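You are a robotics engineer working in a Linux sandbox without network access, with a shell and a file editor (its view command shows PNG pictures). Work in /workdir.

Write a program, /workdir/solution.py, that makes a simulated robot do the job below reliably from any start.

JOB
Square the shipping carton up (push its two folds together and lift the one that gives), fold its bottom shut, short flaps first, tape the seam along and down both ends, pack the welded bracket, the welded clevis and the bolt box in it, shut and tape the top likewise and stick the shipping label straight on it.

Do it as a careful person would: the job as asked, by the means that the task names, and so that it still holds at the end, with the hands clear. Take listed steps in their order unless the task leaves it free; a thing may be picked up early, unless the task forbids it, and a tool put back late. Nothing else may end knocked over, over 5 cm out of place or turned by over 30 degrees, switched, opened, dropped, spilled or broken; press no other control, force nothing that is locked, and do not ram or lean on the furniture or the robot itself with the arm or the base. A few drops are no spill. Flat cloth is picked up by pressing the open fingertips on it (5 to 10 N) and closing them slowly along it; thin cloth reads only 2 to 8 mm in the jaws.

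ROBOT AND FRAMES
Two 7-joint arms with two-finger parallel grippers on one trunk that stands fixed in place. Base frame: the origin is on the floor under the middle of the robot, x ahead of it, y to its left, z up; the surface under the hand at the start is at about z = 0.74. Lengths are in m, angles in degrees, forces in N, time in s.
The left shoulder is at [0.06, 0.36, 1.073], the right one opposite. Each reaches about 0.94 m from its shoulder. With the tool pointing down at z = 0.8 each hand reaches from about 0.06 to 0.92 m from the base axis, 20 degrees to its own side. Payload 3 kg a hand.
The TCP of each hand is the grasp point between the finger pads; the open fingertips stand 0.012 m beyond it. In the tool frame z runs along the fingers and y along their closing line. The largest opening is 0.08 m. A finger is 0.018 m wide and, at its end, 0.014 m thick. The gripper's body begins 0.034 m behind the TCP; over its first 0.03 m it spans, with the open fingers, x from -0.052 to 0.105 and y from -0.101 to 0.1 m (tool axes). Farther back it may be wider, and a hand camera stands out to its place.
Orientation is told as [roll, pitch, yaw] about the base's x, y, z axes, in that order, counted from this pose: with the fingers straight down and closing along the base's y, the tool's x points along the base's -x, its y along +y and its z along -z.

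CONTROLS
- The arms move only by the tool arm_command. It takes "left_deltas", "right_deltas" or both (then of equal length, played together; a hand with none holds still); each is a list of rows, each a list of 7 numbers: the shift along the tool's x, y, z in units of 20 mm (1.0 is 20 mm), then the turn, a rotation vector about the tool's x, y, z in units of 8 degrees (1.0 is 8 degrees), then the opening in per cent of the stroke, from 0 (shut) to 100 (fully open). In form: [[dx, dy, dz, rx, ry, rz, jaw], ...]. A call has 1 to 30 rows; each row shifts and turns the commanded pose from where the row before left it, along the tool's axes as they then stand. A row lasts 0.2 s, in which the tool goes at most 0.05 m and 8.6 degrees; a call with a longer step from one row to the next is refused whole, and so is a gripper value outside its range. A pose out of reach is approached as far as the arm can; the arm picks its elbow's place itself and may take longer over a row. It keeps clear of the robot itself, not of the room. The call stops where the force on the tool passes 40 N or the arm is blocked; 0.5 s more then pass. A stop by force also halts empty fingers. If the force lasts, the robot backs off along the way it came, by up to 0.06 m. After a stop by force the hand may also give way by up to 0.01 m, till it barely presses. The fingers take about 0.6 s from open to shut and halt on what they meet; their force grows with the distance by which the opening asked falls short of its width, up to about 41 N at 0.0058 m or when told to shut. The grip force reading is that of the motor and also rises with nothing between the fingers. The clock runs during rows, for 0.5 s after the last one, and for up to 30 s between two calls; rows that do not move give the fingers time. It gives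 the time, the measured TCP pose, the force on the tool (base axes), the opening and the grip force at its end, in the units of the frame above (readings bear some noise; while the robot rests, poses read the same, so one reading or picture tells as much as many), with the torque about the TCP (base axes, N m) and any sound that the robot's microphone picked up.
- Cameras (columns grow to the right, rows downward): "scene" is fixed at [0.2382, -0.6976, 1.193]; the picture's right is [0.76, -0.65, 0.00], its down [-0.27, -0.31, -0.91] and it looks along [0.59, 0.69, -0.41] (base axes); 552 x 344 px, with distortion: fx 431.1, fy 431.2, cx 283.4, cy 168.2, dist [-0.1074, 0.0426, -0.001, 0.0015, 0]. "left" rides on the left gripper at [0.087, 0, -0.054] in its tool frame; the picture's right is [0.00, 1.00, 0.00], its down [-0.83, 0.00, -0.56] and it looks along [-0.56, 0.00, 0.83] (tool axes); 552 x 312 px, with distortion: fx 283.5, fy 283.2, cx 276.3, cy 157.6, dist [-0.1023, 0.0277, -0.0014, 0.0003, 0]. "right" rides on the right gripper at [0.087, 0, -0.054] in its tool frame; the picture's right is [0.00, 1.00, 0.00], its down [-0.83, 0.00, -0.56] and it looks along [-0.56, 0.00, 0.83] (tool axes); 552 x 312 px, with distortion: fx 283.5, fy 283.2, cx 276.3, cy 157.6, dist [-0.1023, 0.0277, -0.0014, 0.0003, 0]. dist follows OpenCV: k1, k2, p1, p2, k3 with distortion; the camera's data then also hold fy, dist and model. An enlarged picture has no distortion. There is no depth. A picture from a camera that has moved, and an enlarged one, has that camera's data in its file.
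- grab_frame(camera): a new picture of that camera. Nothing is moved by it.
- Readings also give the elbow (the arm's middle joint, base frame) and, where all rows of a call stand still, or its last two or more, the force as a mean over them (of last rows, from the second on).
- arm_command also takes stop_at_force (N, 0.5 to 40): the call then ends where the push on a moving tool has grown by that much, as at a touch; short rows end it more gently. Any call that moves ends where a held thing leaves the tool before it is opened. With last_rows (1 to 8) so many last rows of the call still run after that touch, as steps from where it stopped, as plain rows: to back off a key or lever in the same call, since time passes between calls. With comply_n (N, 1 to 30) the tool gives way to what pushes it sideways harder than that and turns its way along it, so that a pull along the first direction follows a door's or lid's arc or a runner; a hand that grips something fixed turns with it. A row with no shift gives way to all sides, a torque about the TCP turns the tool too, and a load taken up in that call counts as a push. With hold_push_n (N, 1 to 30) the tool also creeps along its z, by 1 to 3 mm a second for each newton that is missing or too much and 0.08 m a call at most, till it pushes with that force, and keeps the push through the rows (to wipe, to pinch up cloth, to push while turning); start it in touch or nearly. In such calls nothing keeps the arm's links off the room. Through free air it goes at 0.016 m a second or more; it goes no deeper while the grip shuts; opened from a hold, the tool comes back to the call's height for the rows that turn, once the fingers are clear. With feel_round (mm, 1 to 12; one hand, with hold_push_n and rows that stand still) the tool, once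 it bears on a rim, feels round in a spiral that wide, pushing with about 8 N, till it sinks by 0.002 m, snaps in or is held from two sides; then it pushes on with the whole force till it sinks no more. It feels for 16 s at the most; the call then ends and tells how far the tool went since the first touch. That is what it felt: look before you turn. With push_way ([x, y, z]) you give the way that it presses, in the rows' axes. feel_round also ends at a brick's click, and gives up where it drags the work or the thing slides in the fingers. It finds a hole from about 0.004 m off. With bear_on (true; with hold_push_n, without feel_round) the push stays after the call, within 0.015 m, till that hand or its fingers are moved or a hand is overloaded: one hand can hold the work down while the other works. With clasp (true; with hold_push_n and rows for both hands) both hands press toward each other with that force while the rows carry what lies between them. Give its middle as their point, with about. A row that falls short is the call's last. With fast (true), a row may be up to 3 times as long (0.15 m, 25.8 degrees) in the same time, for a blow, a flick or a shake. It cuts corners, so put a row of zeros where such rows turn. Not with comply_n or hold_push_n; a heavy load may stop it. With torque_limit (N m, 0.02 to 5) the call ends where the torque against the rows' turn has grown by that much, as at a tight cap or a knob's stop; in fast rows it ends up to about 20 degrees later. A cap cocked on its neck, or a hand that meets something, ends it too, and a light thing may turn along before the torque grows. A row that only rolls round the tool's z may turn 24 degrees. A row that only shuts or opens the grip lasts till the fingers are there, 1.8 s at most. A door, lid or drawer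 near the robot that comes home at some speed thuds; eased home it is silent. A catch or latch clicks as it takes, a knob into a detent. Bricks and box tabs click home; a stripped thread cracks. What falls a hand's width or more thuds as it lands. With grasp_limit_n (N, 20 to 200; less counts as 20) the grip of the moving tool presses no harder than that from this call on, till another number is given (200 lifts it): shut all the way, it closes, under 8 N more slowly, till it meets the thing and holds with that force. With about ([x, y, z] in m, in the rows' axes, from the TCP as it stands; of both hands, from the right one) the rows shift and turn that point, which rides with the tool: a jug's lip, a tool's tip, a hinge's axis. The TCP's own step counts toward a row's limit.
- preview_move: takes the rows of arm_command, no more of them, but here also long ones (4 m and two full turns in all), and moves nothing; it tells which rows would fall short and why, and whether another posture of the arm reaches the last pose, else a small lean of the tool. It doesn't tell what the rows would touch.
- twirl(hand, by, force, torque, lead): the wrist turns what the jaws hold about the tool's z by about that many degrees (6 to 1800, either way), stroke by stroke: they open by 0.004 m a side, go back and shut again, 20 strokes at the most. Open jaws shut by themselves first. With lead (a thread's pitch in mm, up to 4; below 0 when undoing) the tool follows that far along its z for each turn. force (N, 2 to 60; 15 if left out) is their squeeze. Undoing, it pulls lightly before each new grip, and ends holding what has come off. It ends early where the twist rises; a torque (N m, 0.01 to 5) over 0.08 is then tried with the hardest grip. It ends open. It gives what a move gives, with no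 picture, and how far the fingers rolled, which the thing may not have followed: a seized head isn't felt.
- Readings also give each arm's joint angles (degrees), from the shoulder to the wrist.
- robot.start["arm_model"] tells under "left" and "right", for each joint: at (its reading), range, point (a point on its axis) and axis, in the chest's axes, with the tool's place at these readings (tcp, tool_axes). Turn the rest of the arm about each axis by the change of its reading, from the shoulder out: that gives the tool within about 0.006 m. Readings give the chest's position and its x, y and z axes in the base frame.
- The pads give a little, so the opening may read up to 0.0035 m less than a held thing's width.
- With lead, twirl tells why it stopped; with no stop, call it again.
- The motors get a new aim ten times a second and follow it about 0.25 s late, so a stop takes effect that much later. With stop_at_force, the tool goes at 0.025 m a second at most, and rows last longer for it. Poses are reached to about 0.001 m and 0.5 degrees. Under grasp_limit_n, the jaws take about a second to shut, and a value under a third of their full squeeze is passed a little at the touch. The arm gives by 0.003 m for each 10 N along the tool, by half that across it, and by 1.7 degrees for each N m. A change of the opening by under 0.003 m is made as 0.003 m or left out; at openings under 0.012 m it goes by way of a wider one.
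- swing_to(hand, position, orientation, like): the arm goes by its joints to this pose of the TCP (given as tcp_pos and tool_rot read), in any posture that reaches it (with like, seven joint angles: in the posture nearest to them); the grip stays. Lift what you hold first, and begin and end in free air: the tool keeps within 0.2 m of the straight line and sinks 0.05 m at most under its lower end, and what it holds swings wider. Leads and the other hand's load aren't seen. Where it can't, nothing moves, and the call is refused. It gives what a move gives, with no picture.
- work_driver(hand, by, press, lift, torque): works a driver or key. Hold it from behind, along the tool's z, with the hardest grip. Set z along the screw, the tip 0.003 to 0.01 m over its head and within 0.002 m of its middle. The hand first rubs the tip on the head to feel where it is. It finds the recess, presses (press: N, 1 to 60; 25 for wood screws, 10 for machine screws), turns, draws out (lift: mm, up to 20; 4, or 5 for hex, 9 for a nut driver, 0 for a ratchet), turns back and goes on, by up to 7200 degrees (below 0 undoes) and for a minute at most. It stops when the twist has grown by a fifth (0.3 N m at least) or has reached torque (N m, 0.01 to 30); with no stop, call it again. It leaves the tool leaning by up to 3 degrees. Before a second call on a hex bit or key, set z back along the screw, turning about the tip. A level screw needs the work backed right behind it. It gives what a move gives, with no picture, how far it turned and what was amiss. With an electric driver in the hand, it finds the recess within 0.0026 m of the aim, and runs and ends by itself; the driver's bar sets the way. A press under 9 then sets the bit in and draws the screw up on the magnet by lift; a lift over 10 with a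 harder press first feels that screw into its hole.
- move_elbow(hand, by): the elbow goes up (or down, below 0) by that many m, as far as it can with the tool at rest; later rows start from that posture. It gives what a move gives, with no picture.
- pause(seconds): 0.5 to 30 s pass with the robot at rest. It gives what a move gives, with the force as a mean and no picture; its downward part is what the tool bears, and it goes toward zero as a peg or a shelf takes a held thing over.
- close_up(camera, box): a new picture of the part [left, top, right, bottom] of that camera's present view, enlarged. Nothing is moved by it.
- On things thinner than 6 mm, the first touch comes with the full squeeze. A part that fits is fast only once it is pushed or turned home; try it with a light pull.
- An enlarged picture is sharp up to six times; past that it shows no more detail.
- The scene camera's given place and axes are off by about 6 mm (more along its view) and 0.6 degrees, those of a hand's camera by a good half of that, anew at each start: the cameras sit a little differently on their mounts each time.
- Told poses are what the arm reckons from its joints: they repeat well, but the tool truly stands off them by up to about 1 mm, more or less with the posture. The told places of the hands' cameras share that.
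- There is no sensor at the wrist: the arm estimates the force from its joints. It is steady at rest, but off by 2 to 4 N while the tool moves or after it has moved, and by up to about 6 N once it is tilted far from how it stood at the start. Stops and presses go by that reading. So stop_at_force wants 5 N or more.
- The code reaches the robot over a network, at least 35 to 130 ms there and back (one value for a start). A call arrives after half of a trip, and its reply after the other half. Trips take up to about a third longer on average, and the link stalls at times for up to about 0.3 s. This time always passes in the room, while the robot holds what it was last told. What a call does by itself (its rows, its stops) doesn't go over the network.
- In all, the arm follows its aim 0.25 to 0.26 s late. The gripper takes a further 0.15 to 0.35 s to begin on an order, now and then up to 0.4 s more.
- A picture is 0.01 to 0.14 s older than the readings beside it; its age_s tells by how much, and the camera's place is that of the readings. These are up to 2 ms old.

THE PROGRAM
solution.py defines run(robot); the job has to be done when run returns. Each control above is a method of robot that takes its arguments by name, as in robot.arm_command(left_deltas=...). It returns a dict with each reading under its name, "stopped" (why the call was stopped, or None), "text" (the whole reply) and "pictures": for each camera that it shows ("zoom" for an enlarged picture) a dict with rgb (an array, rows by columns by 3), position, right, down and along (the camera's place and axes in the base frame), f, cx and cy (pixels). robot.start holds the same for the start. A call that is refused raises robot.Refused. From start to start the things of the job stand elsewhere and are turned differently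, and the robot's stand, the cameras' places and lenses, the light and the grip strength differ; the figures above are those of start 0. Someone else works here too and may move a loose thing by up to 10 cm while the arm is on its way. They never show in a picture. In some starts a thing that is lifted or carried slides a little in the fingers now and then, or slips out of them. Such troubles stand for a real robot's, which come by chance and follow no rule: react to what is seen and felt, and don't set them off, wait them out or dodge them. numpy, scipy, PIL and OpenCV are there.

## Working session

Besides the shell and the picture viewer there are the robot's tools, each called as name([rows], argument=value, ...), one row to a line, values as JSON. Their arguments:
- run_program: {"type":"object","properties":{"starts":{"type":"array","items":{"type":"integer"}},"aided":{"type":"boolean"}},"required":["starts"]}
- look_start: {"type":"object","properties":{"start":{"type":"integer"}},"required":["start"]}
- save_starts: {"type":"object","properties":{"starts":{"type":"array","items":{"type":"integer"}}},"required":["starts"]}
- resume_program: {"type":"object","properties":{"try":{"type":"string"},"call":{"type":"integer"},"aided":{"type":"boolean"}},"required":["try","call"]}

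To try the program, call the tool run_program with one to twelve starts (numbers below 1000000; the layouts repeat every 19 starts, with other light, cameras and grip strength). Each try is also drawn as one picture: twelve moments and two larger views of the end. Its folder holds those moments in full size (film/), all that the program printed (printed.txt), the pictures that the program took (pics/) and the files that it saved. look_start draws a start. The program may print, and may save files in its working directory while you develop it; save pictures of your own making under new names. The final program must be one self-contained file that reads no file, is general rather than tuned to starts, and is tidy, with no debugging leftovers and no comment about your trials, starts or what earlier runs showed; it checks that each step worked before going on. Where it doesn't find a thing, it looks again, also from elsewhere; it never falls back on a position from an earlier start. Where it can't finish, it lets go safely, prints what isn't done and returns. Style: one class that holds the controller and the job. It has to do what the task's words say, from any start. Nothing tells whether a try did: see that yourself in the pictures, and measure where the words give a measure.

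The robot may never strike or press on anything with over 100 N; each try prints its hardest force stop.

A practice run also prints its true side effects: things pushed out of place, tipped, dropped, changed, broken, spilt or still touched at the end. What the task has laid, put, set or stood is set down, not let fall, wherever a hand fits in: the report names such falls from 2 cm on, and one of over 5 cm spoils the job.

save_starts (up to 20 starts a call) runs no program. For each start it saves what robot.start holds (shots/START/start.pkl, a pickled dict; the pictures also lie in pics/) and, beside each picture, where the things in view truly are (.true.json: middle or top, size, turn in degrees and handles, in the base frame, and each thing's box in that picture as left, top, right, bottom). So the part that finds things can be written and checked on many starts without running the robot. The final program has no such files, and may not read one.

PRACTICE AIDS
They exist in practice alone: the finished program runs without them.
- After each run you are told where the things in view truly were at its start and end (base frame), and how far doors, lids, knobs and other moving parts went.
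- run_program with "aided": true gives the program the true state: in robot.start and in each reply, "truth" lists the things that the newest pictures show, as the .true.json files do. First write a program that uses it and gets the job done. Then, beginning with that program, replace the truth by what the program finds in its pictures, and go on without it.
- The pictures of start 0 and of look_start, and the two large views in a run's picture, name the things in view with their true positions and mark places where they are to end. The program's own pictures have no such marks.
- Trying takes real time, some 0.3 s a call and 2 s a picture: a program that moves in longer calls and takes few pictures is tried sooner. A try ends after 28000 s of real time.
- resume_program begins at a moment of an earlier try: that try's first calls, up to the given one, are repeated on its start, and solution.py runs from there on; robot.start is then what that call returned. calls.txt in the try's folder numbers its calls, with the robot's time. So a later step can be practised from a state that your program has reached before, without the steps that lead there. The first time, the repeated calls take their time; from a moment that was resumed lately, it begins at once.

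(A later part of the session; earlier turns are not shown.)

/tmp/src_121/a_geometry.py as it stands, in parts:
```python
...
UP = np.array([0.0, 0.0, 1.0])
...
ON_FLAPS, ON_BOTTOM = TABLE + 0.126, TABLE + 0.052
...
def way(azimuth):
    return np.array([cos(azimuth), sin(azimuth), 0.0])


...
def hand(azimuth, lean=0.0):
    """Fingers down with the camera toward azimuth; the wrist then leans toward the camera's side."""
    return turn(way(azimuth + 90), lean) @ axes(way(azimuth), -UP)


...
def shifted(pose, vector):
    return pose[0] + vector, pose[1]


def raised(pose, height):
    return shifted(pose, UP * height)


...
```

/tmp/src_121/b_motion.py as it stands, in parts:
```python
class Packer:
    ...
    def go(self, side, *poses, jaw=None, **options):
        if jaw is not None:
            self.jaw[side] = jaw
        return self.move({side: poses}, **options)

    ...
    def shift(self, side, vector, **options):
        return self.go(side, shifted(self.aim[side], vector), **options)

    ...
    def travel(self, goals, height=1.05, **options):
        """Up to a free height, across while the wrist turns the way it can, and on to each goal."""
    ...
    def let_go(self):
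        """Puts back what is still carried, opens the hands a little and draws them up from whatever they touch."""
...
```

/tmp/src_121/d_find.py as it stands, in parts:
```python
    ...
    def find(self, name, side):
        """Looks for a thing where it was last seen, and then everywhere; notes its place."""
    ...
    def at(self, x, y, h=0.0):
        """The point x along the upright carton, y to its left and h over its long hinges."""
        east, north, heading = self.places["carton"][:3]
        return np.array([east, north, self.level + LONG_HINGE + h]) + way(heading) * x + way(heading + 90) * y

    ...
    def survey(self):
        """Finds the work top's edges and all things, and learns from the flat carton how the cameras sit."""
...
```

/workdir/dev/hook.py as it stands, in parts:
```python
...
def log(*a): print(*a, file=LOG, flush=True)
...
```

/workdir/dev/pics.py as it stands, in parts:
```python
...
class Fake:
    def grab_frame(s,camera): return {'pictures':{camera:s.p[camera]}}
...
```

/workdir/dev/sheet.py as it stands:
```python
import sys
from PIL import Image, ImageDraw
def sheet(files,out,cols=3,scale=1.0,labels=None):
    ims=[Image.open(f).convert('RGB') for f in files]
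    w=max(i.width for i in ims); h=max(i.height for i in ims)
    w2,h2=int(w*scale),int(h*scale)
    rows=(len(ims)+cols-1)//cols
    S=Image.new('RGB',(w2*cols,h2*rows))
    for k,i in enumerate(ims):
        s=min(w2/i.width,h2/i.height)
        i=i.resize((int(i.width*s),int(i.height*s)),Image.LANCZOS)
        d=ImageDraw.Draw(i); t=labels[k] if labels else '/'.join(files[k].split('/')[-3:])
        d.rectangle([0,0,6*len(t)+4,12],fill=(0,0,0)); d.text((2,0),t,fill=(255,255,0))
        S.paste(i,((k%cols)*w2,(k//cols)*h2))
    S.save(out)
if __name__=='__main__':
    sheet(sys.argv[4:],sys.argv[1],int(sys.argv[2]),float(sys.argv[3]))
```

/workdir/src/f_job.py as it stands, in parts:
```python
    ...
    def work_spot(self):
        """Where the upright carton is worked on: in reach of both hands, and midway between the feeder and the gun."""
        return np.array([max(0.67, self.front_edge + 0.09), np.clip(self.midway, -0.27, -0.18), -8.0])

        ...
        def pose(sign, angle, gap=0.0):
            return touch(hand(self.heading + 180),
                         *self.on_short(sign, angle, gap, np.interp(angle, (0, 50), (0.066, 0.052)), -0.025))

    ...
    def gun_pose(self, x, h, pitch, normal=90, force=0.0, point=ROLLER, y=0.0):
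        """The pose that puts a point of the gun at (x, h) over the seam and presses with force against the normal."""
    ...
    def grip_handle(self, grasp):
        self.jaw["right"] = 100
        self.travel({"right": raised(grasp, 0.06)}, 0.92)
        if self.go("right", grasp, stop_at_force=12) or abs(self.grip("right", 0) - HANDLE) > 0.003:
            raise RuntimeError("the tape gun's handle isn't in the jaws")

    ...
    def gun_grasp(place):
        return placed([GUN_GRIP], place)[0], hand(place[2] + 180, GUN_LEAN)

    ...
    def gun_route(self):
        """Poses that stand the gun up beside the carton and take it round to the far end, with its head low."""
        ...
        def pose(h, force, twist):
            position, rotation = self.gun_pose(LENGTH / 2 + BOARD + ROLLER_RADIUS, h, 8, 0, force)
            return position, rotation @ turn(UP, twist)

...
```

```bash
cd /workdir; cat src/a_geo* src/c_vis*
```

```text
"""Makes up a shipping carton, packs it, seals it and labels it, with two arms and their hand cameras.

A pose is (position, rotation matrix) of a TCP in the base frame; lengths are in m, angles in degrees.
Things are found by fitting the outline of a few convex solids to a colour in the pictures.
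"""
from contextlib import suppress
from itertools import product, takewhile

import cv2
import numpy as np
from scipy.spatial.transform import Rotation

UP = np.array([0.0, 0.0, 1.0])
SIGN = {"left": 1, "right": -1}
OTHER = {"left": "right", "right": "left"}
SHOULDER = {side: np.array([0.06, 0.36 * sign, 1.073]) for side, sign in SIGN.items()}
TOOL_DOWN = np.diag([-1.0, 1.0, -1.0])
CAMERA_PLACE = np.array([0.087, 0.0, -0.054])
CAMERA_TILT = 34.0
TABLE = 0.74

# The carton: hinge lines, board, and the height of its middle on open flaps and on its shut bottom.
LENGTH, WIDTH, FLAP, BOARD = 0.22, 0.15, 0.075, 0.0035
SHORT_HINGE, LONG_HINGE = 0.047, 0.051
ON_FLAPS, ON_BOTTOM = TABLE + 0.126, TABLE + 0.052

# The tape gun: the middle of its roll and where it is gripped (in its own frame), the lean at which the handle's tail
# bears on the hand, so that the head can't sag, and the roller and the blade as seen from the grip (toward the tail,
# toward the roll).
GUN_ROLL = np.array([0.0365, 0.0095, 0.029])
GUN_GRIP, GUN_LEAN, HANDLE = np.array([-0.042, -0.017, 0.029]), 19, 0.022
ROLLER, BLADE, ROLLER_RADIUS = np.array([-0.184, -0.0335]), np.array([-0.1735, -0.0085]), 0.012

# The label is three stiff panels long; the feeder's place is that of the label's middle on it.
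PANEL, LABEL_HEIGHT = 0.038, 0.075

# The parts: the width that is gripped, and the TCP's height for a deep grip and for one by the very top.
PARTS = {"bracket": (0.006, 0.768, 0.783), "clevis": (0.027, 0.768, 0.784), "bolt box": (0.045, 0.762, 0.777)}

# Where the hand leaves each part in the carton (x, y, the hand's azimuth), and how far the part hangs under the TCP.
CORNERS = {"bracket": (0.046, 0.029, 180, 0.043), "clevis": (0.044, -0.033, 180, 0.044),
           "bolt box": (-0.046, 0, 0, 0.064)}

# Colours as (log red/green, log blue/green) against the table's grey.
TINTS = {"card": (0.17, -0.25), "tape": (0.45, -0.72), "gun": (0.8, 0.0),
         "bracket": (-0.42, 0.52), "clevis": (0.16, -0.95), "bolt box": (-0.42, -0.28)}


def cos(degrees):
    return np.cos(np.radians(degrees))


def sin(degrees):
    return np.sin(np.radians(degrees))


def way(azimuth):
    return np.array([cos(azimuth), sin(azimuth), 0.0])


def bearing(vector):
    return np.degrees(np.arctan2(vector[1], vector[0]))


def wrap(angle, period=360.0):
    return (angle + period / 2) % period - period / 2


def turn(axis, degrees):
    return Rotation.from_rotvec(axis * np.radians(degrees)).as_matrix()


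def axes(x, z):
    return np.column_stack([x, np.cross(z, x), z])


def hand(azimuth, lean=0.0):
    """Fingers down with the camera toward azimuth; the wrist then leans toward the camera's side."""
    return turn(way(azimuth + 90), lean) @ axes(way(azimuth), -UP)


def touch(rotation, point, normal, finger=0, half_opening=0.04):
    """The pose whose fingertips (or the one finger +1 or -1) just meet a face with this outward normal."""
    x, y, _ = np.tanh(8 * rotation.T @ normal)
    tip = [-0.009 * x, finger * (half_opening + 0.007) - abs(finger) * 0.007 * y, 0.012]
    return point - rotation @ tip, rotation


def shifted(pose, vector):
    return pose[0] + vector, pose[1]


def raised(pose, height):
    return shifted(pose, UP * height)


def clasp(centre, azimuth, gap, roll, lean):
    """Both hands' poses with their fingertips gap to either side of centre, rolled about the line between them."""
    return [touch(turn(way(azimuth), roll) @ hand(azimuth + (0 if sign * lean > 0 else 180), lean),
                  centre + sign * gap * way(azimuth), sign * way(azimuth)) for sign in SIGN.values()]


def on_flap(hinge, outward, angle, radius, gap):
    """A point gap off the outer face of a flap that is turned inward by angle, and that face's normal."""
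    normal = outward * cos(angle) + UP * sin(angle)
    return hinge + radius * (UP * cos(angle) - outward * sin(angle)) + normal * (BOARD / 2 + gap), normal


def pinch(hinge, heading, pitch, short):
    """Fingers that close in an upright plane, pitched down, with their tips short of a label's first hinge."""
    along = way(heading) * cos(pitch) - UP * sin(pitch)
    return hinge - (short + 0.012) * along, axes(way(heading + 90), along)


def viewpoint(target, azimuth, tilt, distance):
    """The pose whose camera looks at target from that side, tilted that far from straight above."""
    rotation = hand(azimuth, tilt - CAMERA_TILT)
    return target + distance * (way(azimuth) * sin(tilt) + UP * cos(tilt)) - rotation @ CAMERA_PLACE, rotation


def block(xs, ys, zs):
    return np.array([(x, y, z) for x in xs for y in ys for z in zs], float)


def disc(x, y, radius, zs):
    return np.array([(x + radius * cos(a), y + radius * sin(a), z) for a in range(0, 360, 20) for z in zs])


def placed(solids, place, height=TABLE):
    """The solids put at place = (x, y, heading, ...)."""
    rotation = turn(UP, place[2])
    return [solid @ rotation.T + [place[0], place[1], height] for solid in solids]


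def carton_shape(shear, flaps, lower):
    """Walls and flaps about the carton's middle; flaps (far, left, near, right) and lower are turned inward."""
    end, side = way(0) * LENGTH / 2, way(shear) * WIDTH / 2
    corners = [end - side, end + side, side - end, -end - side, end - side]
    solids = []
    for k, (a, b) in enumerate(zip(corners, corners[1:])):
        length, hinge = np.linalg.norm(b - a), (SHORT_HINGE, LONG_HINGE)[k % 2]
        along = (b - a) / length
        out = np.cross(along, UP)
        solids.append(a + block((0, length), (0, BOARD), (-hinge, hinge)) @ [along, out, UP])
        flap = block((0.003, length - 0.003), (-BOARD / 2, BOARD / 2), (0, FLAP))
        for up, angle in ((UP, flaps[k]), (-UP, lower)):
            frame = [along, out * cos(angle) + up * sin(angle), up * cos(angle) - out * sin(angle)]
            solids.append(a + up * hinge + out * BOARD / 2 + flap @ frame)
    return solids


def lying_carton(place):
    """The carton on a long wall; place is (x, y, heading, shear), and a shear of 2 degrees is flat."""
    solids = [solid @ turn(way(0), 90).T for solid in carton_shape(place[3], (0, 0, 0, 0), 0)]
    return placed(solids, place, TABLE + BOARD + WIDTH / 2 * sin(place[3]))


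def lug(ys):
    crown = [(0.0137 * cos(a), 0.027 + 0.0137 * sin(a)) for a in range(20, 161, 35)]
    return np.array([(x, y, z) for x, z in [(-0.022, 0.0045), (0.022, 0.0045), *crown] for y in ys])


SHAPES = {
    "bracket": [block((-0.04, 0.04), (-0.025, 0.025), (0, 0.006)), block((-0.04, 0.04), (-0.003, 0.003), (0, 0.038))],
    "clevis": [block((-0.033, 0.033), (-0.024, 0.024), (0, 0.0045)), lug((-0.0135, -0.008)), lug((0.008, 0.0135))],
    "bolt box": [block((-0.035, 0.035), (-0.0225, 0.0225), (0, 0.032))],
    "gun": [np.vstack([block((-0.1515, -0.024), (-0.0272, -0.0072), (0.015, 0.0425)),
                       block((-0.1515, -0.024), (-0.0247, -0.0097), (0.0125, 0.045))]),
            disc(0.0365, 0.0095, 0.0363, (0.053, 0.055))],
    "feeder": [block((-0.0237, 0.084), (-0.0587, 0.0587), (0, 0.0715))],
    "label": [block((-1.5 * PANEL, 1.5 * PANEL), (-PANEL, PANEL), (0, 0.0003))],
}

# Boxes round the things, and round the carton: lying, on its flaps, and on its bottom with the long flaps spread.
BOUNDS = {**SHAPES,
          "feeder": [*SHAPES["feeder"], block((-1.5 * PANEL, 0), (-PANEL, PANEL), (0.07, LABEL_HEIGHT + 0.002))],
          "gun": [SHAPES["gun"][0], disc(0.0365, 0.0095, 0.05, (0, 0.058)),
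                  block((0.08, 0.154), (-0.063, -0.01), (0, 0.058))]}
CARTON_BOUNDS = {None: [block((-0.187, 0.187), (-0.127, 0.127), (0, 0.012))],
                 ON_FLAPS: [block((-0.116, 0.116), (-0.081, 0.081), (0, 0.254))],
                 ON_BOTTOM: [block((-0.116, 0.116), (-0.081, 0.081), (0, 0.18)),
                             block((-0.11, 0.11), (-0.153, 0.153), (0, 0.125))]}


def hand_shape(opening):
    """Two fingers, body, camera, the box opposite the camera, and wrist, in the tool frame."""
    half = opening / 2
    fingers = [np.vstack([block((-0.009, 0.009), (s * half, s * (half + 0.014)), [0.012]),
                          block((-0.011, 0.011), (s * half, s * (half + 0.028)), [-0.034])]) for s in (1, -1)]
    return fingers + [block((-0.022, 0.022), (-0.101, 0.101), (-0.105, -0.034)),
                      block((0.07, 0.105), (-0.014, 0.014), (-0.072, -0.036)),
                      block((-0.052, -0.02), (-0.022, 0.022), (-0.08, -0.042)),
                      disc(0, 0, 0.055, (-0.26, -0.105))]


def hand_points(pose, opening):
    """Points all over the hand at this pose."""
    shares = np.linspace(0, 1, 9)[:, None, None, None]
    points = [(shares * solid[:, None] + (1 - shares) * solid).reshape(-1, 3) for solid in hand_shape(opening)[:5]]
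    return np.vstack(points) @ pose[1].T + pose[0]


    # ------------------------------------------------------------------ seeing

    def shoot(self, side):
        """A new picture of that hand's camera: undistorted, as tint and light, with the hands masked out."""
        picture = self.robot.grab_frame(camera=side)["pictures"][side]
        lens = np.array([[picture["f"], 0, picture["cx"]],
                         [0, picture.get("fy", picture["f"]), picture["cy"]], [0, 0, 1]])
        rgb = cv2.undistort(np.asarray(picture["rgb"], np.float32), lens, np.array(picture.get("dist", [0.0] * 5)))
        rgb = cv2.GaussianBlur(rgb, (0, 0), 0.8) + 4
        light = rgb[..., 1]
        tint = np.log(rgb[..., ::2] / light[..., None])
        if side not in self.grey:
            table = (light > np.median(light)) & (np.abs(tint - [0.03, -0.07]).max(axis=2) < 0.16)
            self.grey[side] = np.median(tint[table], axis=0), np.median(light[table])
        view = {"side": side, "lens": lens, "origin": np.array(picture["position"]),
                "axes": np.column_stack([picture["right"], picture["down"], picture["along"]]),
                "tint": tint - self.grey[side][0], "light": light / self.grey[side][1]}
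        hands = []
        for each in SIGN:
            position, rotation = self.pose(each)
            solids = hand_shape(self.state[each + "_width"])[:2 if each == side else None]
            hands += [solid @ rotation.T + position for solid in solids]
        view["open"] = cv2.dilate(self.paint(view, hands), np.ones((13, 13))) == 0
        return view

    def camera(self, view, mount=None):
        """The true place and axes of a view's camera; mount is its shift and turn on the hand."""
        mount = self.mount[view["side"]] if mount is None else mount
        return view["origin"] + view["axes"] @ mount[:3], view["axes"] @ Rotation.from_rotvec(mount[3:]).as_matrix()

    def project(self, view, points, mount=None):
        origin, frame = self.camera(view, mount)
        local = (points - origin) @ frame @ view["lens"].T
        return local[..., :2] / np.maximum(local[..., 2:], 0.02)

    def ground(self, view, pixel, height):
        """The point at that height which shows in this pixel."""
        origin, frame = self.camera(view)
        ray = frame @ np.linalg.solve(view["lens"], [pixel[0], pixel[1], 1.0])
        return origin + ray * (height - origin[2]) / min(ray[2], -1e-3)

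    def paint(self, view, solids):
        """The pixels that the solids cover."""
        canvas = np.zeros(view["light"].shape, np.uint8)
        origin, frame = self.camera(view)
        for solid in solids:
            if ((solid - origin) @ frame[:, 2]).min() > 0.005:
                hull = cv2.convexHull((self.project(view, solid) * 8).astype(np.int32))
                cv2.fillConvexPoly(canvas, hull, 1, shift=3)
        return canvas

    def sample(self, view, image, points):
        """The image's values at these points of the room; nan where they are out of sight."""
        pixels = self.project(view, points).astype(np.float32).reshape(-1, points.shape[-2], 2)
        image = np.where(view["open"], image, np.nan).astype(np.float32)
        return cv2.remap(image, pixels, None, cv2.INTER_LINEAR, borderValue=np.nan).reshape(points.shape[:-1])

    def colour(self, view, name):
        """How much each pixel looks like the named thing, from 0 to 1."""
        if name not in view:
            tint, light = view["tint"], view["light"]
            if name == "feeder":
                share = (0.9 - light) / 0.5 * (np.abs(cv2.blur(tint, (3, 3)) - [-0.08, 0.19]).max(axis=2) < 0.14)
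            elif name == "label":
                share = cv2.morphologyEx((light - 0.3) / 0.6 * (tint[..., 1] > -0.1), cv2.MORPH_CLOSE, np.ones((5, 5)))
            else:
                r, b = TINTS[name]
                size = np.hypot(r, b)
                along, aside = tint @ [r / size, b / size], tint @ [b / size, -r / size]
                share = along / size * (np.abs(aside) < 0.08 + 0.25 * along)
            share = np.clip(share, 0, 1).astype(np.float32)
            if name not in ("card", "tape", "label"):
                inside = np.zeros(share.shape, np.uint8)
                for outline in self.blobs(share * view["open"]):
                    cv2.fillPoly(inside, [cv2.convexHull(outline) if name in ("bolt box", "feeder") else outline], 1)
                share = np.maximum(share, cv2.erode(inside, np.ones((5, 5))))
            view[name] = share
        return view[name]

    @staticmethod
    def blobs(share):
        outlines = cv2.findContours((share > 0.5).astype(np.uint8), cv2.RETR_EXTERNAL, cv2.CHAIN_APPROX_SIMPLE)[0]
        return sorted((o for o in outlines if cv2.contourArea(o) > 80), key=cv2.contourArea, reverse=True)

    def cover(self, views, name, solids):
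        """Pixels of the solids that show the colour, less those that don't."""
        return sum(((2 * self.colour(view, name) - 1) * view["open"])[self.paint(view, solids) > 0].sum()
                   for view in views)

    @staticmethod
    def silhouette(pixels, sizes):
        """Points along the outer outline of projected solids, as weights on their corners, with outward normals."""
        hulls = []
        for start, size in zip(np.cumsum([0] + sizes), sizes):
            first = start + cv2.convexHull(pixels[start:start + size].astype(np.float32), returnPoints=False).ravel()
            second = np.roll(first, -1)
            step = pixels[second] - pixels[first]
            length = np.linalg.norm(step, axis=1) + 1e-9
            normal = step[:, ::-1] * [1, -1] / length[:, None]
            hulls.append((first, second, length, normal))
        first, second, length, normal = (np.concatenate(part) for part in zip(*hulls))
        counts = np.minimum(np.round(length / 4), 150).astype(int)
        edge = np.repeat(np.arange(len(first)), counts)
        share = (np.arange(len(edge)) - np.repeat(np.cumsum(counts) - counts, counts) + 0.5) / counts[edge]
        weights = np.zeros((len(edge), len(pixels)))
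        weights[np.arange(len(edge)), first[edge]] = 1 - share
        weights[np.arange(len(edge)), second[edge]] = share
        beyond = weights @ pixels + 0.4 * normal[edge]
        outer = np.ones(len(edge), bool)
        for corners, _, _, normals in hulls:
            outer &= (beyond @ normals.T - (pixels[corners] * normals).sum(axis=1)).max(axis=1) > 0
        return weights[outer], normal[edge][outer]

    def edges(self, view, name, points, normals, reach):
        """For each outline point: is it in sight, how far out the colour ends, and how clear that edge is."""
        offsets = np.arange(-reach - 3, reach + 4)
        grid = (points[:, None] + normals[:, None] * offsets[:, None]).astype(np.float32)
        profile = cv2.remap(self.colour(view, name), grid, None, cv2.INTER_LINEAR)
        free = cv2.remap(view["open"].astype(np.float32), grid, None, cv2.INTER_NEAREST)
        windows = np.lib.stride_tricks.sliding_window_view(profile, 7, axis=1)
        fall = windows @ [0.2, 0.4, 0.4, 0, -0.4, -0.4, -0.2] * free[:, :-6] * free[:, 6:]
        best = (fall * np.exp(-0.5 * (offsets[3:-3] / reach) ** 2)).argmax(axis=1)
        rows = np.arange(len(points))
        window = windows[rows, best]
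        high, low = window[:, :3].max(axis=1), window[:, 4:].min(axis=1)
        fine = np.clip((window[:, 1:6] - low[:, None]) / (high - low + 1e-3)[:, None], 0, 1).sum(axis=1) - 2.5
        return free[:, reach] * free[:, reach + 6] > 0, best - reach + fine, fall[rows, best]

    def fit(self, views, name, model, guess, spread, calibrate=False):
        """The model's values that lay its outline on the colour's edges, and the share of the outline that matches."""
        count = len(guess)
        if calibrate:
            guess, spread = [*guess, *np.zeros(12)], [*spread, *np.tile([0.004] * 3 + [0.006] * 3, 2)]
        guess, spread = np.array(guess, float), np.array(spread, float)
        values, match = guess.copy(), 0.0
        for reach in (20, 12, 8, 5, 3, 3):
            trials = values + np.vstack([0 * spread, np.diag(spread) * 0.01])
            shapes = [model(trial[:count]) for trial in trials]
            matrix, target, seen, hits = [np.eye(len(values))], [(guess - values) / spread], 0, 0
            for view in views:
                at = count + 6 * (view["side"] == "right")
                pixels = np.array([self.project(view, np.vstack(shape), trial[at:at + 6] if calibrate else None)
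                                   for shape, trial in zip(shapes, trials)])
                weights, normals = self.silhouette(pixels[0], [len(solid) for solid in shapes[0]])
                if not len(weights):
                    continue
                visible, miss, clear = self.edges(view, name, weights @ pixels[0], normals, reach)
                good = visible & (clear > 0.35)
                trust = 0.4 * good / np.sqrt(1 + (3 * miss / reach) ** 2)
                slopes = ((weights @ (pixels[1:] - pixels[0])) * normals).sum(axis=2).T / 0.01
                matrix.append(slopes * trust[:, None])
                target.append(miss * trust)
                seen, hits = seen + visible.sum(), hits + (good & (np.abs(miss) < 2)).sum()
            values = values + spread * np.linalg.lstsq(np.vstack(matrix), np.concatenate(target), rcond=None)[0]
            match = hits / max(seen, 25)
        return values, match

    def search(self, views, name, model, guesses, spread, keep=3):
        """Fits the few guesses that cover the colour best; gives the best fit."""
        guesses = sorted(guesses, key=lambda guess: -self.cover(views, name, model(guess)))[:keep]
        fits = [self.fit(views, name, model, guess, spread) for guess in guesses]
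        return max(fits, key=lambda found: found[1] * max(self.cover(views, name, model(found[0])), 1),
                   default=(None, 0.0))

    def spots(self, views, name, height, farthest=1.0):
        """Where the colour's larger blobs lie on the work top."""
        found = []
        for view in views:
            for outline in self.blobs(self.colour(view, name) * view["open"])[:6]:
                moments = cv2.moments(outline)
                point = self.ground(view, (moments["m10"] / moments["m00"], moments["m01"] / moments["m00"]), height)
                if 0.45 < point[0] < farthest and -0.9 < point[1] < self.left_edge + 0.02:
                    found.append(point)
        return found

    def spot(self, views, name):
        """The place (x, y, heading) of a part, the gun or the feeder in these views, or None."""
        middle = {"gun": (0.035, 0.009, 0.056), "feeder": (0.03, 0, 0.05)}.get(name, (0, 0, 0.018))
        headings = {"gun": range(-180, 180, 10), "feeder": range(-40, 41, 20)}.get(name, range(0, 180, 15))
        guesses = [(*(point - turn(UP, heading) @ middle)[:2], heading)
                   for point in self.spots(views, name, TABLE + middle[2]) for heading in headings]
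        place, match = self.search(views, name, lambda p: placed(SHAPES[name], p), guesses, (0.03, 0.03, 20))
        self.tipped.pop(name, None)
        if name in PARTS and name in self.places and match < 0.68:
            return self.spot_tipped(views, name)
        if name == "gun" and self.gun_home is not None:
            if match < 0.6 or self.cover(views, name, placed(SHAPES[name][1:], place)) < 0:
                return self.spot_fallen_gun(views)
        return place if match > 0.5 else None

    def spot_tipped(self, views, name):
        """The middle and the long way of a part that shows whole near its last place but doesn't stand upright."""
        for view in views:
            for outline in self.blobs(self.colour(view, name) * view["open"])[:3]:
                points = np.float32([self.ground(view, pixel, TABLE + 0.02)[:2] for pixel in outline[:, 0]])
                middle, size, heading = cv2.minAreaRect(points)
                if 0.04 < max(size) < 0.13 and min(size) > 0.02 and np.hypot(*(middle - self.places[name][:2])) < 0.25:
                    self.tipped[name] = "fallen over"
                    return np.array([*middle, heading + 90 * (size[0] < size[1])])
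        return None

    def spot_fallen_gun(self, views):
        """The place of a gun that lies upturned or stands on edge, told as if it lay hub up with its roll there."""
        def model(values):
            x, y, heading, pitch, roll = values
            solids = [SHAPES["gun"][0], disc(*GUN_ROLL[:2], 0.051, (0.006, 0.054))]
            if roll > 135:  # The side plate hides the rest.
                solids = [np.minimum(solids[0], [-0.052, 1, 1]), np.clip(solids[1], [-1, 0.022, 0], [1, 1, 0.012])]
            rotation = turn(UP, heading) @ turn(way(-90), pitch) @ turn(way(0), roll)
            return placed([(solid - GUN_ROLL) @ rotation.T for solid in solids], (x, y, 0),
                          TABLE + 0.027 * (1 + abs(sin(roll))))

        def guesses(lie):
            handles = {heading: model((0, 0, heading, *lie))[0].mean(axis=0) for heading in range(-180, 180, 10)}
            return [(*(point - handle)[:2], heading, *lie)
                    for point in self.spots(views, "gun", handles[0][2], 1.15) if point[1] < 0
                    for heading, handle in handles.items()]

        for view in views:
            view["gun or tape"] = np.maximum(self.colour(view, "gun"), self.colour(view, "tape"))
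        fits = [self.search(views, "gun or tape", model, guesses(lie), (0.03, 0.03, 20, 3, 0.01))
                for lie in ((0, 180), (7, 90), (21, -90), (-5, -90), (-50, -90))]
        fits = [(values, match) for values, match in fits if match > 0.3
                and min(self.cover(views, name, [solid])
                        for name, solid in zip(("gun", "gun or tape"), model(values))) > 50]
        if not fits:
            return None
        values = max(fits, key=lambda found: found[1] * self.cover(views, "gun or tape", model(found[0])))[0]
        self.tipped["gun"] = "upturned" if values[4] > 135 else "on edge"
        return np.array([*(values[:2] - (turn(UP, values[2]) @ GUN_ROLL)[:2]), values[2]])

    def spot_flat(self, views):
        """The place of the flat carton in these views, or None."""
        guesses = [(point[0], point[1] + shift, heading, 2.0) for point in self.spots(views, "card", TABLE + 0.01)
                   for heading in range(-135, -44, 10) for shift in (-0.04, 0, 0.04)]
        place, match = self.search(views, "card", lying_carton, guesses, (0.05, 0.05, 15, 0.05))
        return place if match > 0.55 else None

    def table_edge(self, views, inward, offsets, stretch):
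        """The offset of the innermost straight line, beside the given stretch, where a bright top begins."""
        lines = offsets[:, None, None] * inward + stretch[:, None] * np.abs(np.cross(UP, inward)) + UP * TABLE
        steps = np.hstack([np.log(self.sample(view, view["light"], lines + inward * 0.007)
                                  / self.sample(view, view["light"], lines - inward * 0.007)) for view in views])
        rise = np.clip(np.nan_to_num(steps), -0.25, 0.25).sum(axis=1) / (np.isfinite(steps).sum(axis=1) + 10)
        rise = np.convolve(rise, np.hanning(9), "same")
        return offsets[(rise > 0.7 * rise.max()) & (rise >= np.roll(rise, 1))][-1]
```

```bash
cd /workdir; cat > out/code.py <<'EOF'
j.survey()
def P(tag):
    for cam in ('scene','left','right'):
        p=j.robot.grab_frame(camera=cam)['pictures'][cam]
        cv2.imwrite(f'v_{tag}_{cam}.png', np.asarray(p['rgb'])[...,::-1])
    log('PIC',tag,len(px.shots)-1,[list(np.round(a,4).ravel()) for a in j.pose('right')])
j.level=ON_BOTTOM; j.places['carton']=np.array([*j.work_spot(),90.0])
slanted = hand(j.heading + 150, 25)
j.jaw['left']=45
j.travel({'left':(j.at(-0.075, 0, 0.002) - slanted @ [0.009, 0, 0.012], slanted)})
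for k,off in enumerate((0,0.02)):
    j.level=ON_BOTTOM
    j.gun_home=None; pl=j.gun_home=j.find('gun','right')
    g=shifted(j.gun_grasp(pl),-way(pl[2])*off)
    j.grip_handle(g); j.carried,j.gun_slide=('right','gun',g),0.0
    P(f'{k}a')
    j.shift('right',UP*0.03,step=0.015)
    j.go('right',*[raised(p,off*i/10) for i,p in enumerate(j.gun_route())], j.gun_pose(0.14,-0.046,5)); P(f'{k}b')
    j.go('right', j.gun_pose(0.129,0.021,5)); P(f'{k}c')
    j.level=ON_FLAPS
    j.go('right', j.gun_pose(0.129,0.021,5)); P(f'{k}d')
    j.level=ON_BOTTOM
    j.let_go()
    j.travel({'left':(j.at(-0.075, 0, 0.002) - slanted @ [0.009, 0, 0.012], slanted)})
EOF
cat src/b_mot*
```

```text
class Packer:
    """The controller and the job."""

    def __init__(self, robot):
        self.robot = robot
        self.state = robot.start
        self.aim = {side: self.pose(side) for side in SIGN}
        self.jaw = {side: 100.0 for side in SIGN}
        self.mount = {side: np.zeros(6) for side in SIGN}
        self.grey = {}
        self.front_edge, self.left_edge, self.midway = 0.5, 0.62, 0.0
        self.places = {}
        self.level, self.flaps = None, None
        self.carried = None
        self.gun_home, self.gun_slide = None, 0.0
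        self.tipped = {}

    # ------------------------------------------------------------------ moving

    def pose(self, side):
        rotation = Rotation.from_euler("xyz", self.state[side + "_tool_rot"], degrees=True).as_matrix()
        return np.array(self.state[side + "_tcp_pos"]), rotation @ TOOL_DOWN

    def force(self, side):
        return np.array(self.state[side + "_force"])

    def heard(self, sound):
        return sound in str(self.state.get("heard"))

    def move(self, routes, step=0.045, **options):
        """Plays each hand's poses together, in rows of at most step; True if a touch that was asked for ended it."""
        rows = {side: [] for side in routes}
        for poses in zip(*routes.values()):
            legs = {}
            for side, (position, rotation) in zip(routes, poses):
                start, facing = self.aim[side]
                legs[side] = position - start, Rotation.from_matrix(facing.T @ rotation).as_rotvec(), facing
                self.aim[side] = position, rotation
            count = int(np.ceil(max(max(np.linalg.norm(shift) / step, np.linalg.norm(spin) / np.radians(8.4), 0.5)
                                    for shift, spin, _ in legs.values()) - 1e-6))
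            for side, (shift, spin, facing) in legs.items():
                for i in range(count):
                    local = (facing @ Rotation.from_rotvec(spin * i / count).as_matrix()).T @ shift
                    rows[side].append([*(local / count / 0.02).tolist(), *(np.degrees(spin) / count / 8).tolist(),
                                       float(self.jaw[side])])
        for first in range(0, max(map(len, rows.values()), default=0), 30):
            self.state = self.robot.arm_command(**{side + "_deltas": rows[side][first:first + 30] for side in rows},
                                                **options)
            if self.state["stopped"] or "out of reach" in self.state["text"]:
                short = max(np.linalg.norm(self.pose(side)[0] - self.aim[side][0]) for side in routes)
                self.aim.update({side: self.pose(side) for side in (SIGN if self.state["stopped"] else routes)})
                if self.state["stopped"] and "stop_at_force" in options:
                    return True
                if self.state["stopped"] or short > 0.01:
                    raise RuntimeError(self.state["stopped"] or "a pose is out of reach")
        return False

    def go(self, side, *poses, jaw=None, **options):
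        if jaw is not None:
            self.jaw[side] = jaw
        return self.move({side: poses}, **options)

    def go_both(self, *pairs, jaw=None, **options):
        if jaw is not None:
            self.jaw = dict.fromkeys(SIGN, jaw)
        return self.move(dict(zip(SIGN, zip(*pairs))), **options)

    def shift(self, side, vector, **options):
        return self.go(side, shifted(self.aim[side], vector), **options)

    def grip(self, side, jaw):
        self.go(side, self.aim[side], jaw=jaw)
        return self.state[side + "_width"]

    @staticmethod
    def wrist_angle(side, rotation):
        """The camera's azimuth, counted on within the range that this wrist turns through."""
        middle = 180 - 55 * SIGN[side]
        return middle + wrap(bearing(rotation[:, 0]) - middle)

    def reaches(self, side, pose, margin=0.0):
        arm = pose[0] - 0.207 * pose[1][:, 2] - SHOULDER[side]
        twist = self.wrist_angle(side, pose[1]) - bearing(arm) - (180 - 45 * SIGN[side])
        return np.linalg.norm(arm) < 0.785 - margin and abs(twist) < 145 and pose[0][1] * SIGN[side] > margin - 0.3

    def travel(self, goals, height=1.05, **options):
        """Up to a free height, across while the wrist turns the way it can, and on to each goal."""
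        routes = {}
        for side, goal in goals.items():
            start = self.aim[side]
            first, last = (raised(pose, max(0.0, height - pose[0][2])) for pose in (start, goal))
            begin, end = self.wrist_angle(side, start[1]), self.wrist_angle(side, goal[1])
            spin = Rotation.from_matrix(turn(UP, begin - end) @ goal[1] @ start[1].T).as_rotvec()
            across = [(first[0] + (last[0] - first[0]) * t,
                       turn(UP, (end - begin) * t) @ Rotation.from_rotvec(spin * t).as_matrix() @ start[1])
                      for t in (0.5, 1)]
            routes[side] = [first, *across, goal]
        self.move(routes, **options)

    def swivel(self, side):
        """How far the elbow has swung outward; far to either side, the shoulder soon runs into its ends."""
        return self.state[side + "_joint angles"][2]

    def rest(self, *sides):
        """Takes the hands out of the way and their elbows back up; a high arm with a joint at its end swings there."""
        def away(side):
            return np.linalg.norm(spots[side] - self.aim[side][0]) > 0.01

        spots = {side: np.array([0.5, 0.5 * SIGN[side], 1.07]) for side in sides}
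        try:
            self.travel({side: (spots[side], hand(180)) for side in sides if away(side)})
        except RuntimeError:
            if self.state["stopped"] or min(self.aim[side][0][2] for side in sides) < 0.99:
                raise
        for side in sides:
            if away(side) or not -26 < self.swivel(side) < 8:
                posture = [-15.0 * SIGN[side], -12.0, 0.0, 135.0, 0.0, 60.0, -15.0 * SIGN[side]]
                with suppress(self.robot.Refused):
                    self.state = self.robot.swing_to(hand=side, position=spots[side].tolist(), orientation=[0.0] * 3,
                                                     like=posture)
                self.aim[side] = self.pose(side)

    def press(self, side, pose, force):
        """Sinks from a pose that is in touch till the hand presses down with about this force; gives the depth."""
        depth = 0.0
        for _ in range(3):
            missing = force - self.force(side)[2]
            if abs(missing) < 2:
                break
            depth = np.clip(depth + missing / 2800, -0.012, 0.014)
            self.go(side, raised(pose, -depth), step=0.003)
        return depth

    def set_down(self, pose):
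        """Lowers the carried thing onto the work top and draws the hand up from it."""
        side = self.carried[0]
        self.go(side, raised(pose, 0.012), step=0.02)
        self.go(side, raised(pose, -0.001), stop_at_force=8)
        self.carried = None
        self.grip(side, min(100, (self.state[side + "_width"] + 0.026) / 0.0008))
        self.shift(side, UP * 0.1)

    def let_go(self):
        """Puts back what is still carried, opens the hands a little and draws them up from whatever they touch."""
        self.state = self.robot.pause(seconds=0.8)
        self.aim = {side: self.pose(side) for side in SIGN}
        if self.carried:
            side, name, grasp = self.carried
            if self.state[side + "_width"] > 0.002:
                with suppress(RuntimeError):
                    self.shift(side, [0, -0.15, 0.02] if name == "gun" else UP * max(0.03, 0.96 - self.aim[side][0][2]),
                               step=0.02)
                with suppress(RuntimeError):
                    if name == "gun":
                        self.go(side, self.beside_carton())
                    self.travel({side: raised(grasp, 0.05)}, 0.0 if name == "gun" else 0.96, step=0.03)
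                    self.set_down(grasp)
            if self.carried:
                self.places[name], self.carried = np.array([*self.pose(side)[0][:2], self.places[name][2]]), None
        for side in SIGN:
            with suppress(RuntimeError):
                self.grip(side, min(100, self.state[side + "_width"] / 0.0008 + 25))
        for side in SIGN:
            with suppress(RuntimeError):
                self.shift(side, -0.02 * self.aim[side][1][:, 2], step=0.01)
                self.shift(side, UP * max(0.0, 1.03 - self.aim[side][0][2]), step=0.03)
        for side in (*SIGN, *SIGN):
            with suppress(RuntimeError):
                self.rest(side)

    def repeat(self, action, done, tries=4):
        """Does the action till done() finds that it has worked."""
        reason = "it has no effect"
        for _ in range(tries):
            try:
                action()
            except (RuntimeError, self.robot.Refused) as trouble:
                reason = str(trouble)
                self.let_go()
            if done():
                return
        raise RuntimeError(reason)

    def view_pose(self, side, target, azimuth, tilt, distance):
        """A viewpoint on target; where it is too far for the arm, a more slanting one from nearer the shoulder."""
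        target = np.array([*target, TABLE][:3])
        toward = azimuth + wrap(bearing(SHOULDER[side] - target) - azimuth)
        for share in np.arange(0, 1.01, 0.05):
            pose = viewpoint(target, azimuth + (toward - azimuth) * share, tilt + 35 * share, distance + 0.15 * share)
            if self.reaches(side, pose, 0.01):
                break
        return pose

    def look(self, height=1.05, **wishes):
        """Views for each hand's (target, azimuth, tilt, distance)."""
        self.rest(*[side for side in wishes if self.swivel(side) < -45])
        self.travel({side: self.view_pose(side, *wish) for side, wish in wishes.items()}, height)
        self.aim.update({side: self.pose(side) for side in wishes
                         if np.linalg.norm(self.pose(side)[0] - self.aim[side][0]) > 0.0025})
        return [self.shoot(side) for side in wishes]
```

run_program(starts=[516,102,105], aided=true)

```text
start 516: the program ran to its end; ended at 129 s after 83 calls; force stops 0; side effects: none; picture: runs/126_start516/film.png
truly, at the start (base frame, m): shipping carton middle [0.73, -0.175, 0.742], turned -90.0 degrees; welded bracket middle [0.704, -0.008, 0.759], turned 169.0 degrees; shipping carton inside top [0.685, -0.175, 0.818], turned -90.0 degrees; welded clevis middle [0.646, 0.166, 0.759], turned 1.0 degrees; bolt box middle [0.571, 0.069, 0.756], turned -69.0 degrees; shipping label middle [0.82, 0.04, 0.815], turned -90.0 degrees; shipping carton back bottom flap middle [0.641, -0.325, 0.751], turned to 0.0 degrees (shut 90.0, open 0.0); shipping carton right bottom flap middle [0.645, -0.36, 0.744], turned to -0.0 degrees (shut 90.0, open 0.0); shipping carton front bottom flap middle [0.641, -0.175, 0.742], turned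 to 0.0 degrees (shut 90.0, open 0.0); shipping carton back wall middle [0.73, -0.325, 0.751], turned to 178.0 degrees (shut 90.0, open 0.0); shipping carton right wall middle [0.73, -0.36, 0.744], turned to 2.0 degrees (shut 90.0, open 0.0); shipping carton left bottom flap middle [0.645, -0.14, 0.748], turned to 0.0 degrees (shut 90.0, open 0.0); shipping carton left wall middle [0.73, -0.14, 0.748], turned to 2.0 degrees (shut 90.0, open 0.0); shipping carton back top flap middle [0.819, -0.325, 0.751], turned to 0.0 degrees (shut 90.0, open 0.0); shipping carton right top flap middle [0.815, -0.36, 0.744], turned to -0.0 degrees (shut 90.0, open 0.0); red tape gun middle [0.744, -0.556, 0.769], turned 10.0 degrees
truly, at the end (base frame, m): shipping carton middle [0.73, -0.175, 0.742], turned -90.0 degrees; welded bracket middle [0.704, -0.008, 0.759], turned 169.0 degrees; shipping carton inside top [0.685, -0.175, 0.818], turned -90.0 degrees; welded clevis middle [0.646, 0.166, 0.759], turned 1.0 degrees; bolt box middle [0.571, 0.069, 0.756], turned -69.0 degrees; shipping label middle [0.82, 0.04, 0.815], turned -90.0 degrees; shipping carton back bottom flap middle [0.641, -0.325, 0.751], turned to 0.0 degrees (shut 90.0, open 0.0); shipping carton front bottom flap middle [0.641, -0.175, 0.742], turned to 0.0 degrees (shut 90.0, open 0.0); shipping carton left bottom flap middle [0.645, -0.14, 0.748], turned to 0.0 degrees (shut 90.0, open 0.0); shipping carton right bottom flap middle [0.645, -0.36, 0.744], turned to -0.0 degrees (shut 90.0, open 0.0); shipping carton back wall middle [0.73, -0.325, 0.751], turned to 178.0 degrees (shut 90.0, open 0.0); shipping carton left wall middle [0.73, -0.14, 0.748], turned to 2.0 degrees (shut 90.0, open 0.0);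 shipping carton right wall middle [0.73, -0.36, 0.744], turned to 2.0 degrees (shut 90.0, open 0.0); shipping carton back top flap middle [0.819, -0.325, 0.751], turned to 0.0 degrees (shut 90.0, open 0.0); shipping carton front top flap middle [0.819, -0.175, 0.742], turned to 0.0 degrees (shut 90.0, open 0.0); shipping carton left top flap middle [0.815, -0.14, 0.748], turned to 0.0 degrees (shut 90.0, open 0.0)
truly, parts that move: shipping carton back bottom flap turns from 90 (shut) to 0 (open) degrees: 0 at the start, 0 to 0 on the way, 0 at the end; shipping carton right bottom flap turns from 90 (shut) to 0 (open) degrees: -0 at the start, -0 to -0 on the way, -0 at the end; shipping carton front bottom flap turns from 90 (shut) to 0 (open) degrees: 0 at the start, 0 to 0 on the way, 0 at the end; shipping carton back wall turns from 90 (shut) to 0 (open) degrees: 178 at the start, 178 to 178 on the way, 178 at the end; shipping carton right wall turns from 90 (shut) to 0 (open) degrees: 2 at the start, 2 to 2 on the way, 2 at the end; shipping carton left bottom flap turns from 90 (shut) to 0 (open) degrees: 0 at the start, 0 to 0 on the way, 0 at the end; shipping carton left wall turns from 90 (shut) to 0 (open) degrees: 2 at the start, 2 to 2 on the way, 2 at the end; shipping carton back top flap turns from 90 (shut) to 0 (open) degrees: 0 at the start, 0 to 0 on the way, 0 at the end

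start 102: the program ran to its end; ended at 127 s after 83 calls; force stops 0; side effects: none; picture: runs/126_start102/film.png
truly, at the start (base frame, m): shipping carton middle [0.695, -0.197, 0.742], turned -79.0 degrees; welded bracket middle [0.691, 0.17, 0.759], turned 160.0 degrees; shipping carton inside top [0.652, -0.205, 0.818], turned -79.0 degrees; welded clevis middle [0.806, 0.173, 0.759], turned -112.0 degrees; bolt box middle [0.676, 0.048, 0.756], turned 170.0 degrees; shipping label middle [0.764, 0.011, 0.815], turned -89.0 degrees; shipping carton back bottom flap middle [0.637, -0.361, 0.751], turned to 0.0 degrees (shut 90.0, open 0.0); shipping carton front bottom flap middle [0.608, -0.214, 0.742], turned to 0.0 degrees (shut 90.0, open 0.0); shipping carton left bottom flap middle [0.605, -0.178, 0.748], turned to 0.0 degrees (shut 90.0, open 0.0); shipping carton right bottom flap middle [0.647, -0.394, 0.744], turned to -0.0 degrees (shut 90.0, open 0.0); label feeder middle [0.79, 0.012, 0.777], turned -89.0 degrees; shipping carton back wall middle [0.724, -0.344, 0.751], turned to 178.0 degrees (shut 90.0, open 0.0); shipping carton left wall middle [0.689, -0.162, 0.748], turned to 2.0 degrees (shut 90.0, open 0.0)
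truly, at the end (base frame, m): shipping carton middle [0.695, -0.197, 0.742], turned -79.0 degrees; welded bracket middle [0.691, 0.17, 0.759], turned 160.0 degrees; shipping carton inside top [0.652, -0.205, 0.818], turned -79.0 degrees; welded clevis middle [0.806, 0.173, 0.759], turned -112.0 degrees; bolt box middle [0.676, 0.048, 0.756], turned 170.0 degrees; shipping label middle [0.764, 0.011, 0.815], turned -89.0 degrees; shipping carton front bottom flap middle [0.608, -0.214, 0.742], turned to 0.0 degrees (shut 90.0, open 0.0); shipping carton left bottom flap middle [0.605, -0.178, 0.748], turned to 0.0 degrees (shut 90.0, open 0.0); shipping carton back bottom flap middle [0.637, -0.361, 0.751], turned to 0.0 degrees (shut 90.0, open 0.0); shipping carton left wall middle [0.689, -0.162, 0.748], turned to 2.0 degrees (shut 90.0, open 0.0); shipping carton back wall middle [0.724, -0.344, 0.751], turned to 178.0 degrees (shut 90.0, open 0.0); shipping carton right bottom flap middle [0.647, -0.394, 0.744], turned to -0.0 degrees (shut 90.0, open 0.0); shipping carton front top flap middle [0.783, -0.18, 0.742], turned to 0.0 degrees (shut 90.0, open 0.0); shipping carton left top flap middle [0.772, -0.146, 0.748], turned to 0.0 degrees (shut 90.0, open 0.0); shipping carton back top flap middle [0.811, -0.327, 0.751], turned to 0.0 degrees (shut 90.0, open 0.0); label feeder middle [0.79, 0.012, 0.777], turned -89.0 degrees
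truly, parts that move: shipping carton back bottom flap turns from 90 (shut) to 0 (open) degrees: 0 at the start, 0 to 0 on the way, 0 at the end; shipping carton front bottom flap turns from 90 (shut) to 0 (open) degrees: 0 at the start, 0 to 0 on the way, 0 at the end; shipping carton left bottom flap turns from 90 (shut) to 0 (open) degrees: 0 at the start, 0 to 0 on the way, 0 at the end; shipping carton right bottom flap turns from 90 (shut) to 0 (open) degrees: -0 at the start, -0 to -0 on the way, -0 at the end; shipping carton back wall turns from 90 (shut) to 0 (open) degrees: 178 at the start, 178 to 178 on the way, 178 at the end; shipping carton left wall turns from 90 (shut) to 0 (open) degrees: 2 at the start, 2 to 2 on the way, 2 at the end; shipping carton back top flap turns from 90 (shut) to 0 (open) degrees: 0 at the start, 0 to 0 on the way, 0 at the end; shipping carton front top flap turns from 90 (shut) to 0 (open) degrees: 0 at the start, 0 to 0 on the way, 0 at the end

start 105: the program ran to its end; ended at 123 s after 83 calls; force stops 0; side effects: none; picture: runs/126_start105/film.png
truly, at the start (base frame, m): shipping carton middle [0.767, -0.165, 0.742], turned -101.0 degrees; welded bracket middle [0.672, 0.054, 0.759], turned 148.0 degrees; shipping carton inside top [0.723, -0.156, 0.818], turned -101.0 degrees; welded clevis middle [0.577, 0.12, 0.759], turned -111.0 degrees; bolt box middle [0.811, 0.175, 0.756], turned 39.0 degrees; shipping label middle [0.82, 0.04, 0.815], turned -90.0 degrees; shipping carton back bottom flap middle [0.651, -0.295, 0.751], turned to 0.0 degrees (shut 90.0, open 0.0); shipping carton right bottom flap middle [0.648, -0.33, 0.744], turned to -0.0 degrees (shut 90.0, open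 0.0); shipping carton back wall middle [0.738, -0.312, 0.751], turned to 178.0 degrees (shut 90.0, open 0.0); shipping carton right wall middle [0.731, -0.346, 0.744], turned to 2.0 degrees (shut 90.0, open 0.0); shipping carton front bottom flap middle [0.68, -0.148, 0.742], turned to 0.0 degrees (shut 90.0, open 0.0); shipping carton left bottom flap middle [0.69, -0.114, 0.748], turned to 0.0 degrees (shut 90.0, open 0.0); shipping carton back top flap middle [0.825, -0.329, 0.751], turned to 0.0 degrees (shut 90.0, open 0.0); shipping carton left wall middle [0.774, -0.13, 0.748], turned to 2.0 degrees (shut 90.0, open 0.0); shipping carton right top flap middle [0.815, -0.363, 0.744], turned to -0.0 degrees (shut 90.0, open 0.0); red tape gun middle [0.744, -0.556, 0.769], turned 10.0 degrees
truly, at the end (base frame, m): shipping carton middle [0.767, -0.165, 0.742], turned -101.0 degrees; welded bracket middle [0.672, 0.054, 0.759], turned 148.0 degrees; shipping carton inside top [0.723, -0.156, 0.818], turned -101.0 degrees; welded clevis middle [0.577, 0.12, 0.759], turned -111.0 degrees; bolt box middle [0.811, 0.175, 0.756], turned 39.0 degrees; shipping label middle [0.82, 0.04, 0.815], turned -90.0 degrees; shipping carton back bottom flap middle [0.651, -0.295, 0.751], turned to 0.0 degrees (shut 90.0, open 0.0); shipping carton right bottom flap middle [0.648, -0.33, 0.744], turned to -0.0 degrees (shut 90.0, open 0.0); shipping carton front bottom flap middle [0.68, -0.148, 0.742], turned to 0.0 degrees (shut 90.0, open 0.0); shipping carton back wall middle [0.738, -0.312, 0.751], turned to 178.0 degrees (shut 90.0, open 0.0); shipping carton left bottom flap middle [0.69, -0.114, 0.748], turned to 0.0 degrees (shut 90.0, open 0.0); shipping carton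 right wall middle [0.731, -0.346, 0.744], turned to 2.0 degrees (shut 90.0, open 0.0); shipping carton left wall middle [0.774, -0.13, 0.748], turned to 2.0 degrees (shut 90.0, open 0.0); shipping carton back top flap middle [0.825, -0.329, 0.751], turned to 0.0 degrees (shut 90.0, open 0.0); shipping carton right top flap middle [0.815, -0.363, 0.744], turned to -0.0 degrees (shut 90.0, open 0.0); shipping carton front top flap middle [0.854, -0.182, 0.742], turned to 0.0 degrees (shut 90.0, open 0.0)
truly, parts that move: shipping carton back bottom flap turns from 90 (shut) to 0 (open) degrees: 0 at the start, 0 to 0 on the way, 0 at the end; shipping carton right bottom flap turns from 90 (shut) to 0 (open) degrees: -0 at the start, -0 to -0 on the way, -0 at the end; shipping carton back wall turns from 90 (shut) to 0 (open) degrees: 178 at the start, 178 to 178 on the way, 178 at the end; shipping carton right wall turns from 90 (shut) to 0 (open) degrees: 2 at the start, 2 to 2 on the way, 2 at the end; shipping carton front bottom flap turns from 90 (shut) to 0 (open) degrees: 0 at the start, 0 to 0 on the way, 0 at the end; shipping carton left bottom flap turns from 90 (shut) to 0 (open) degrees: 0 at the start, 0 to 0 on the way, 0 at the end; shipping carton back top flap turns from 90 (shut) to 0 (open) degrees: 0 at the start, 0 to 0 on the way, 0 at the end; shipping carton left wall turns from 90 (shut) to 0 (open) degrees: 2 at the start, 2 to 2 on the way, 2 at the end
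```

```bash
cd /workdir; python3 dev/sheet.py out/a.png 4 0.75 runs/126_start516/v_*scene.png runs/126_start102/v_0*scene.png runs/126_start105/v_0*scene.png; python3 dev/sheet.py out/b.png 4 0.7 runs/126_start516/v_*left.png runs/126_start102/v_1*right.png runs/126_start105/v_*right.png
```

```text
(no output)
```

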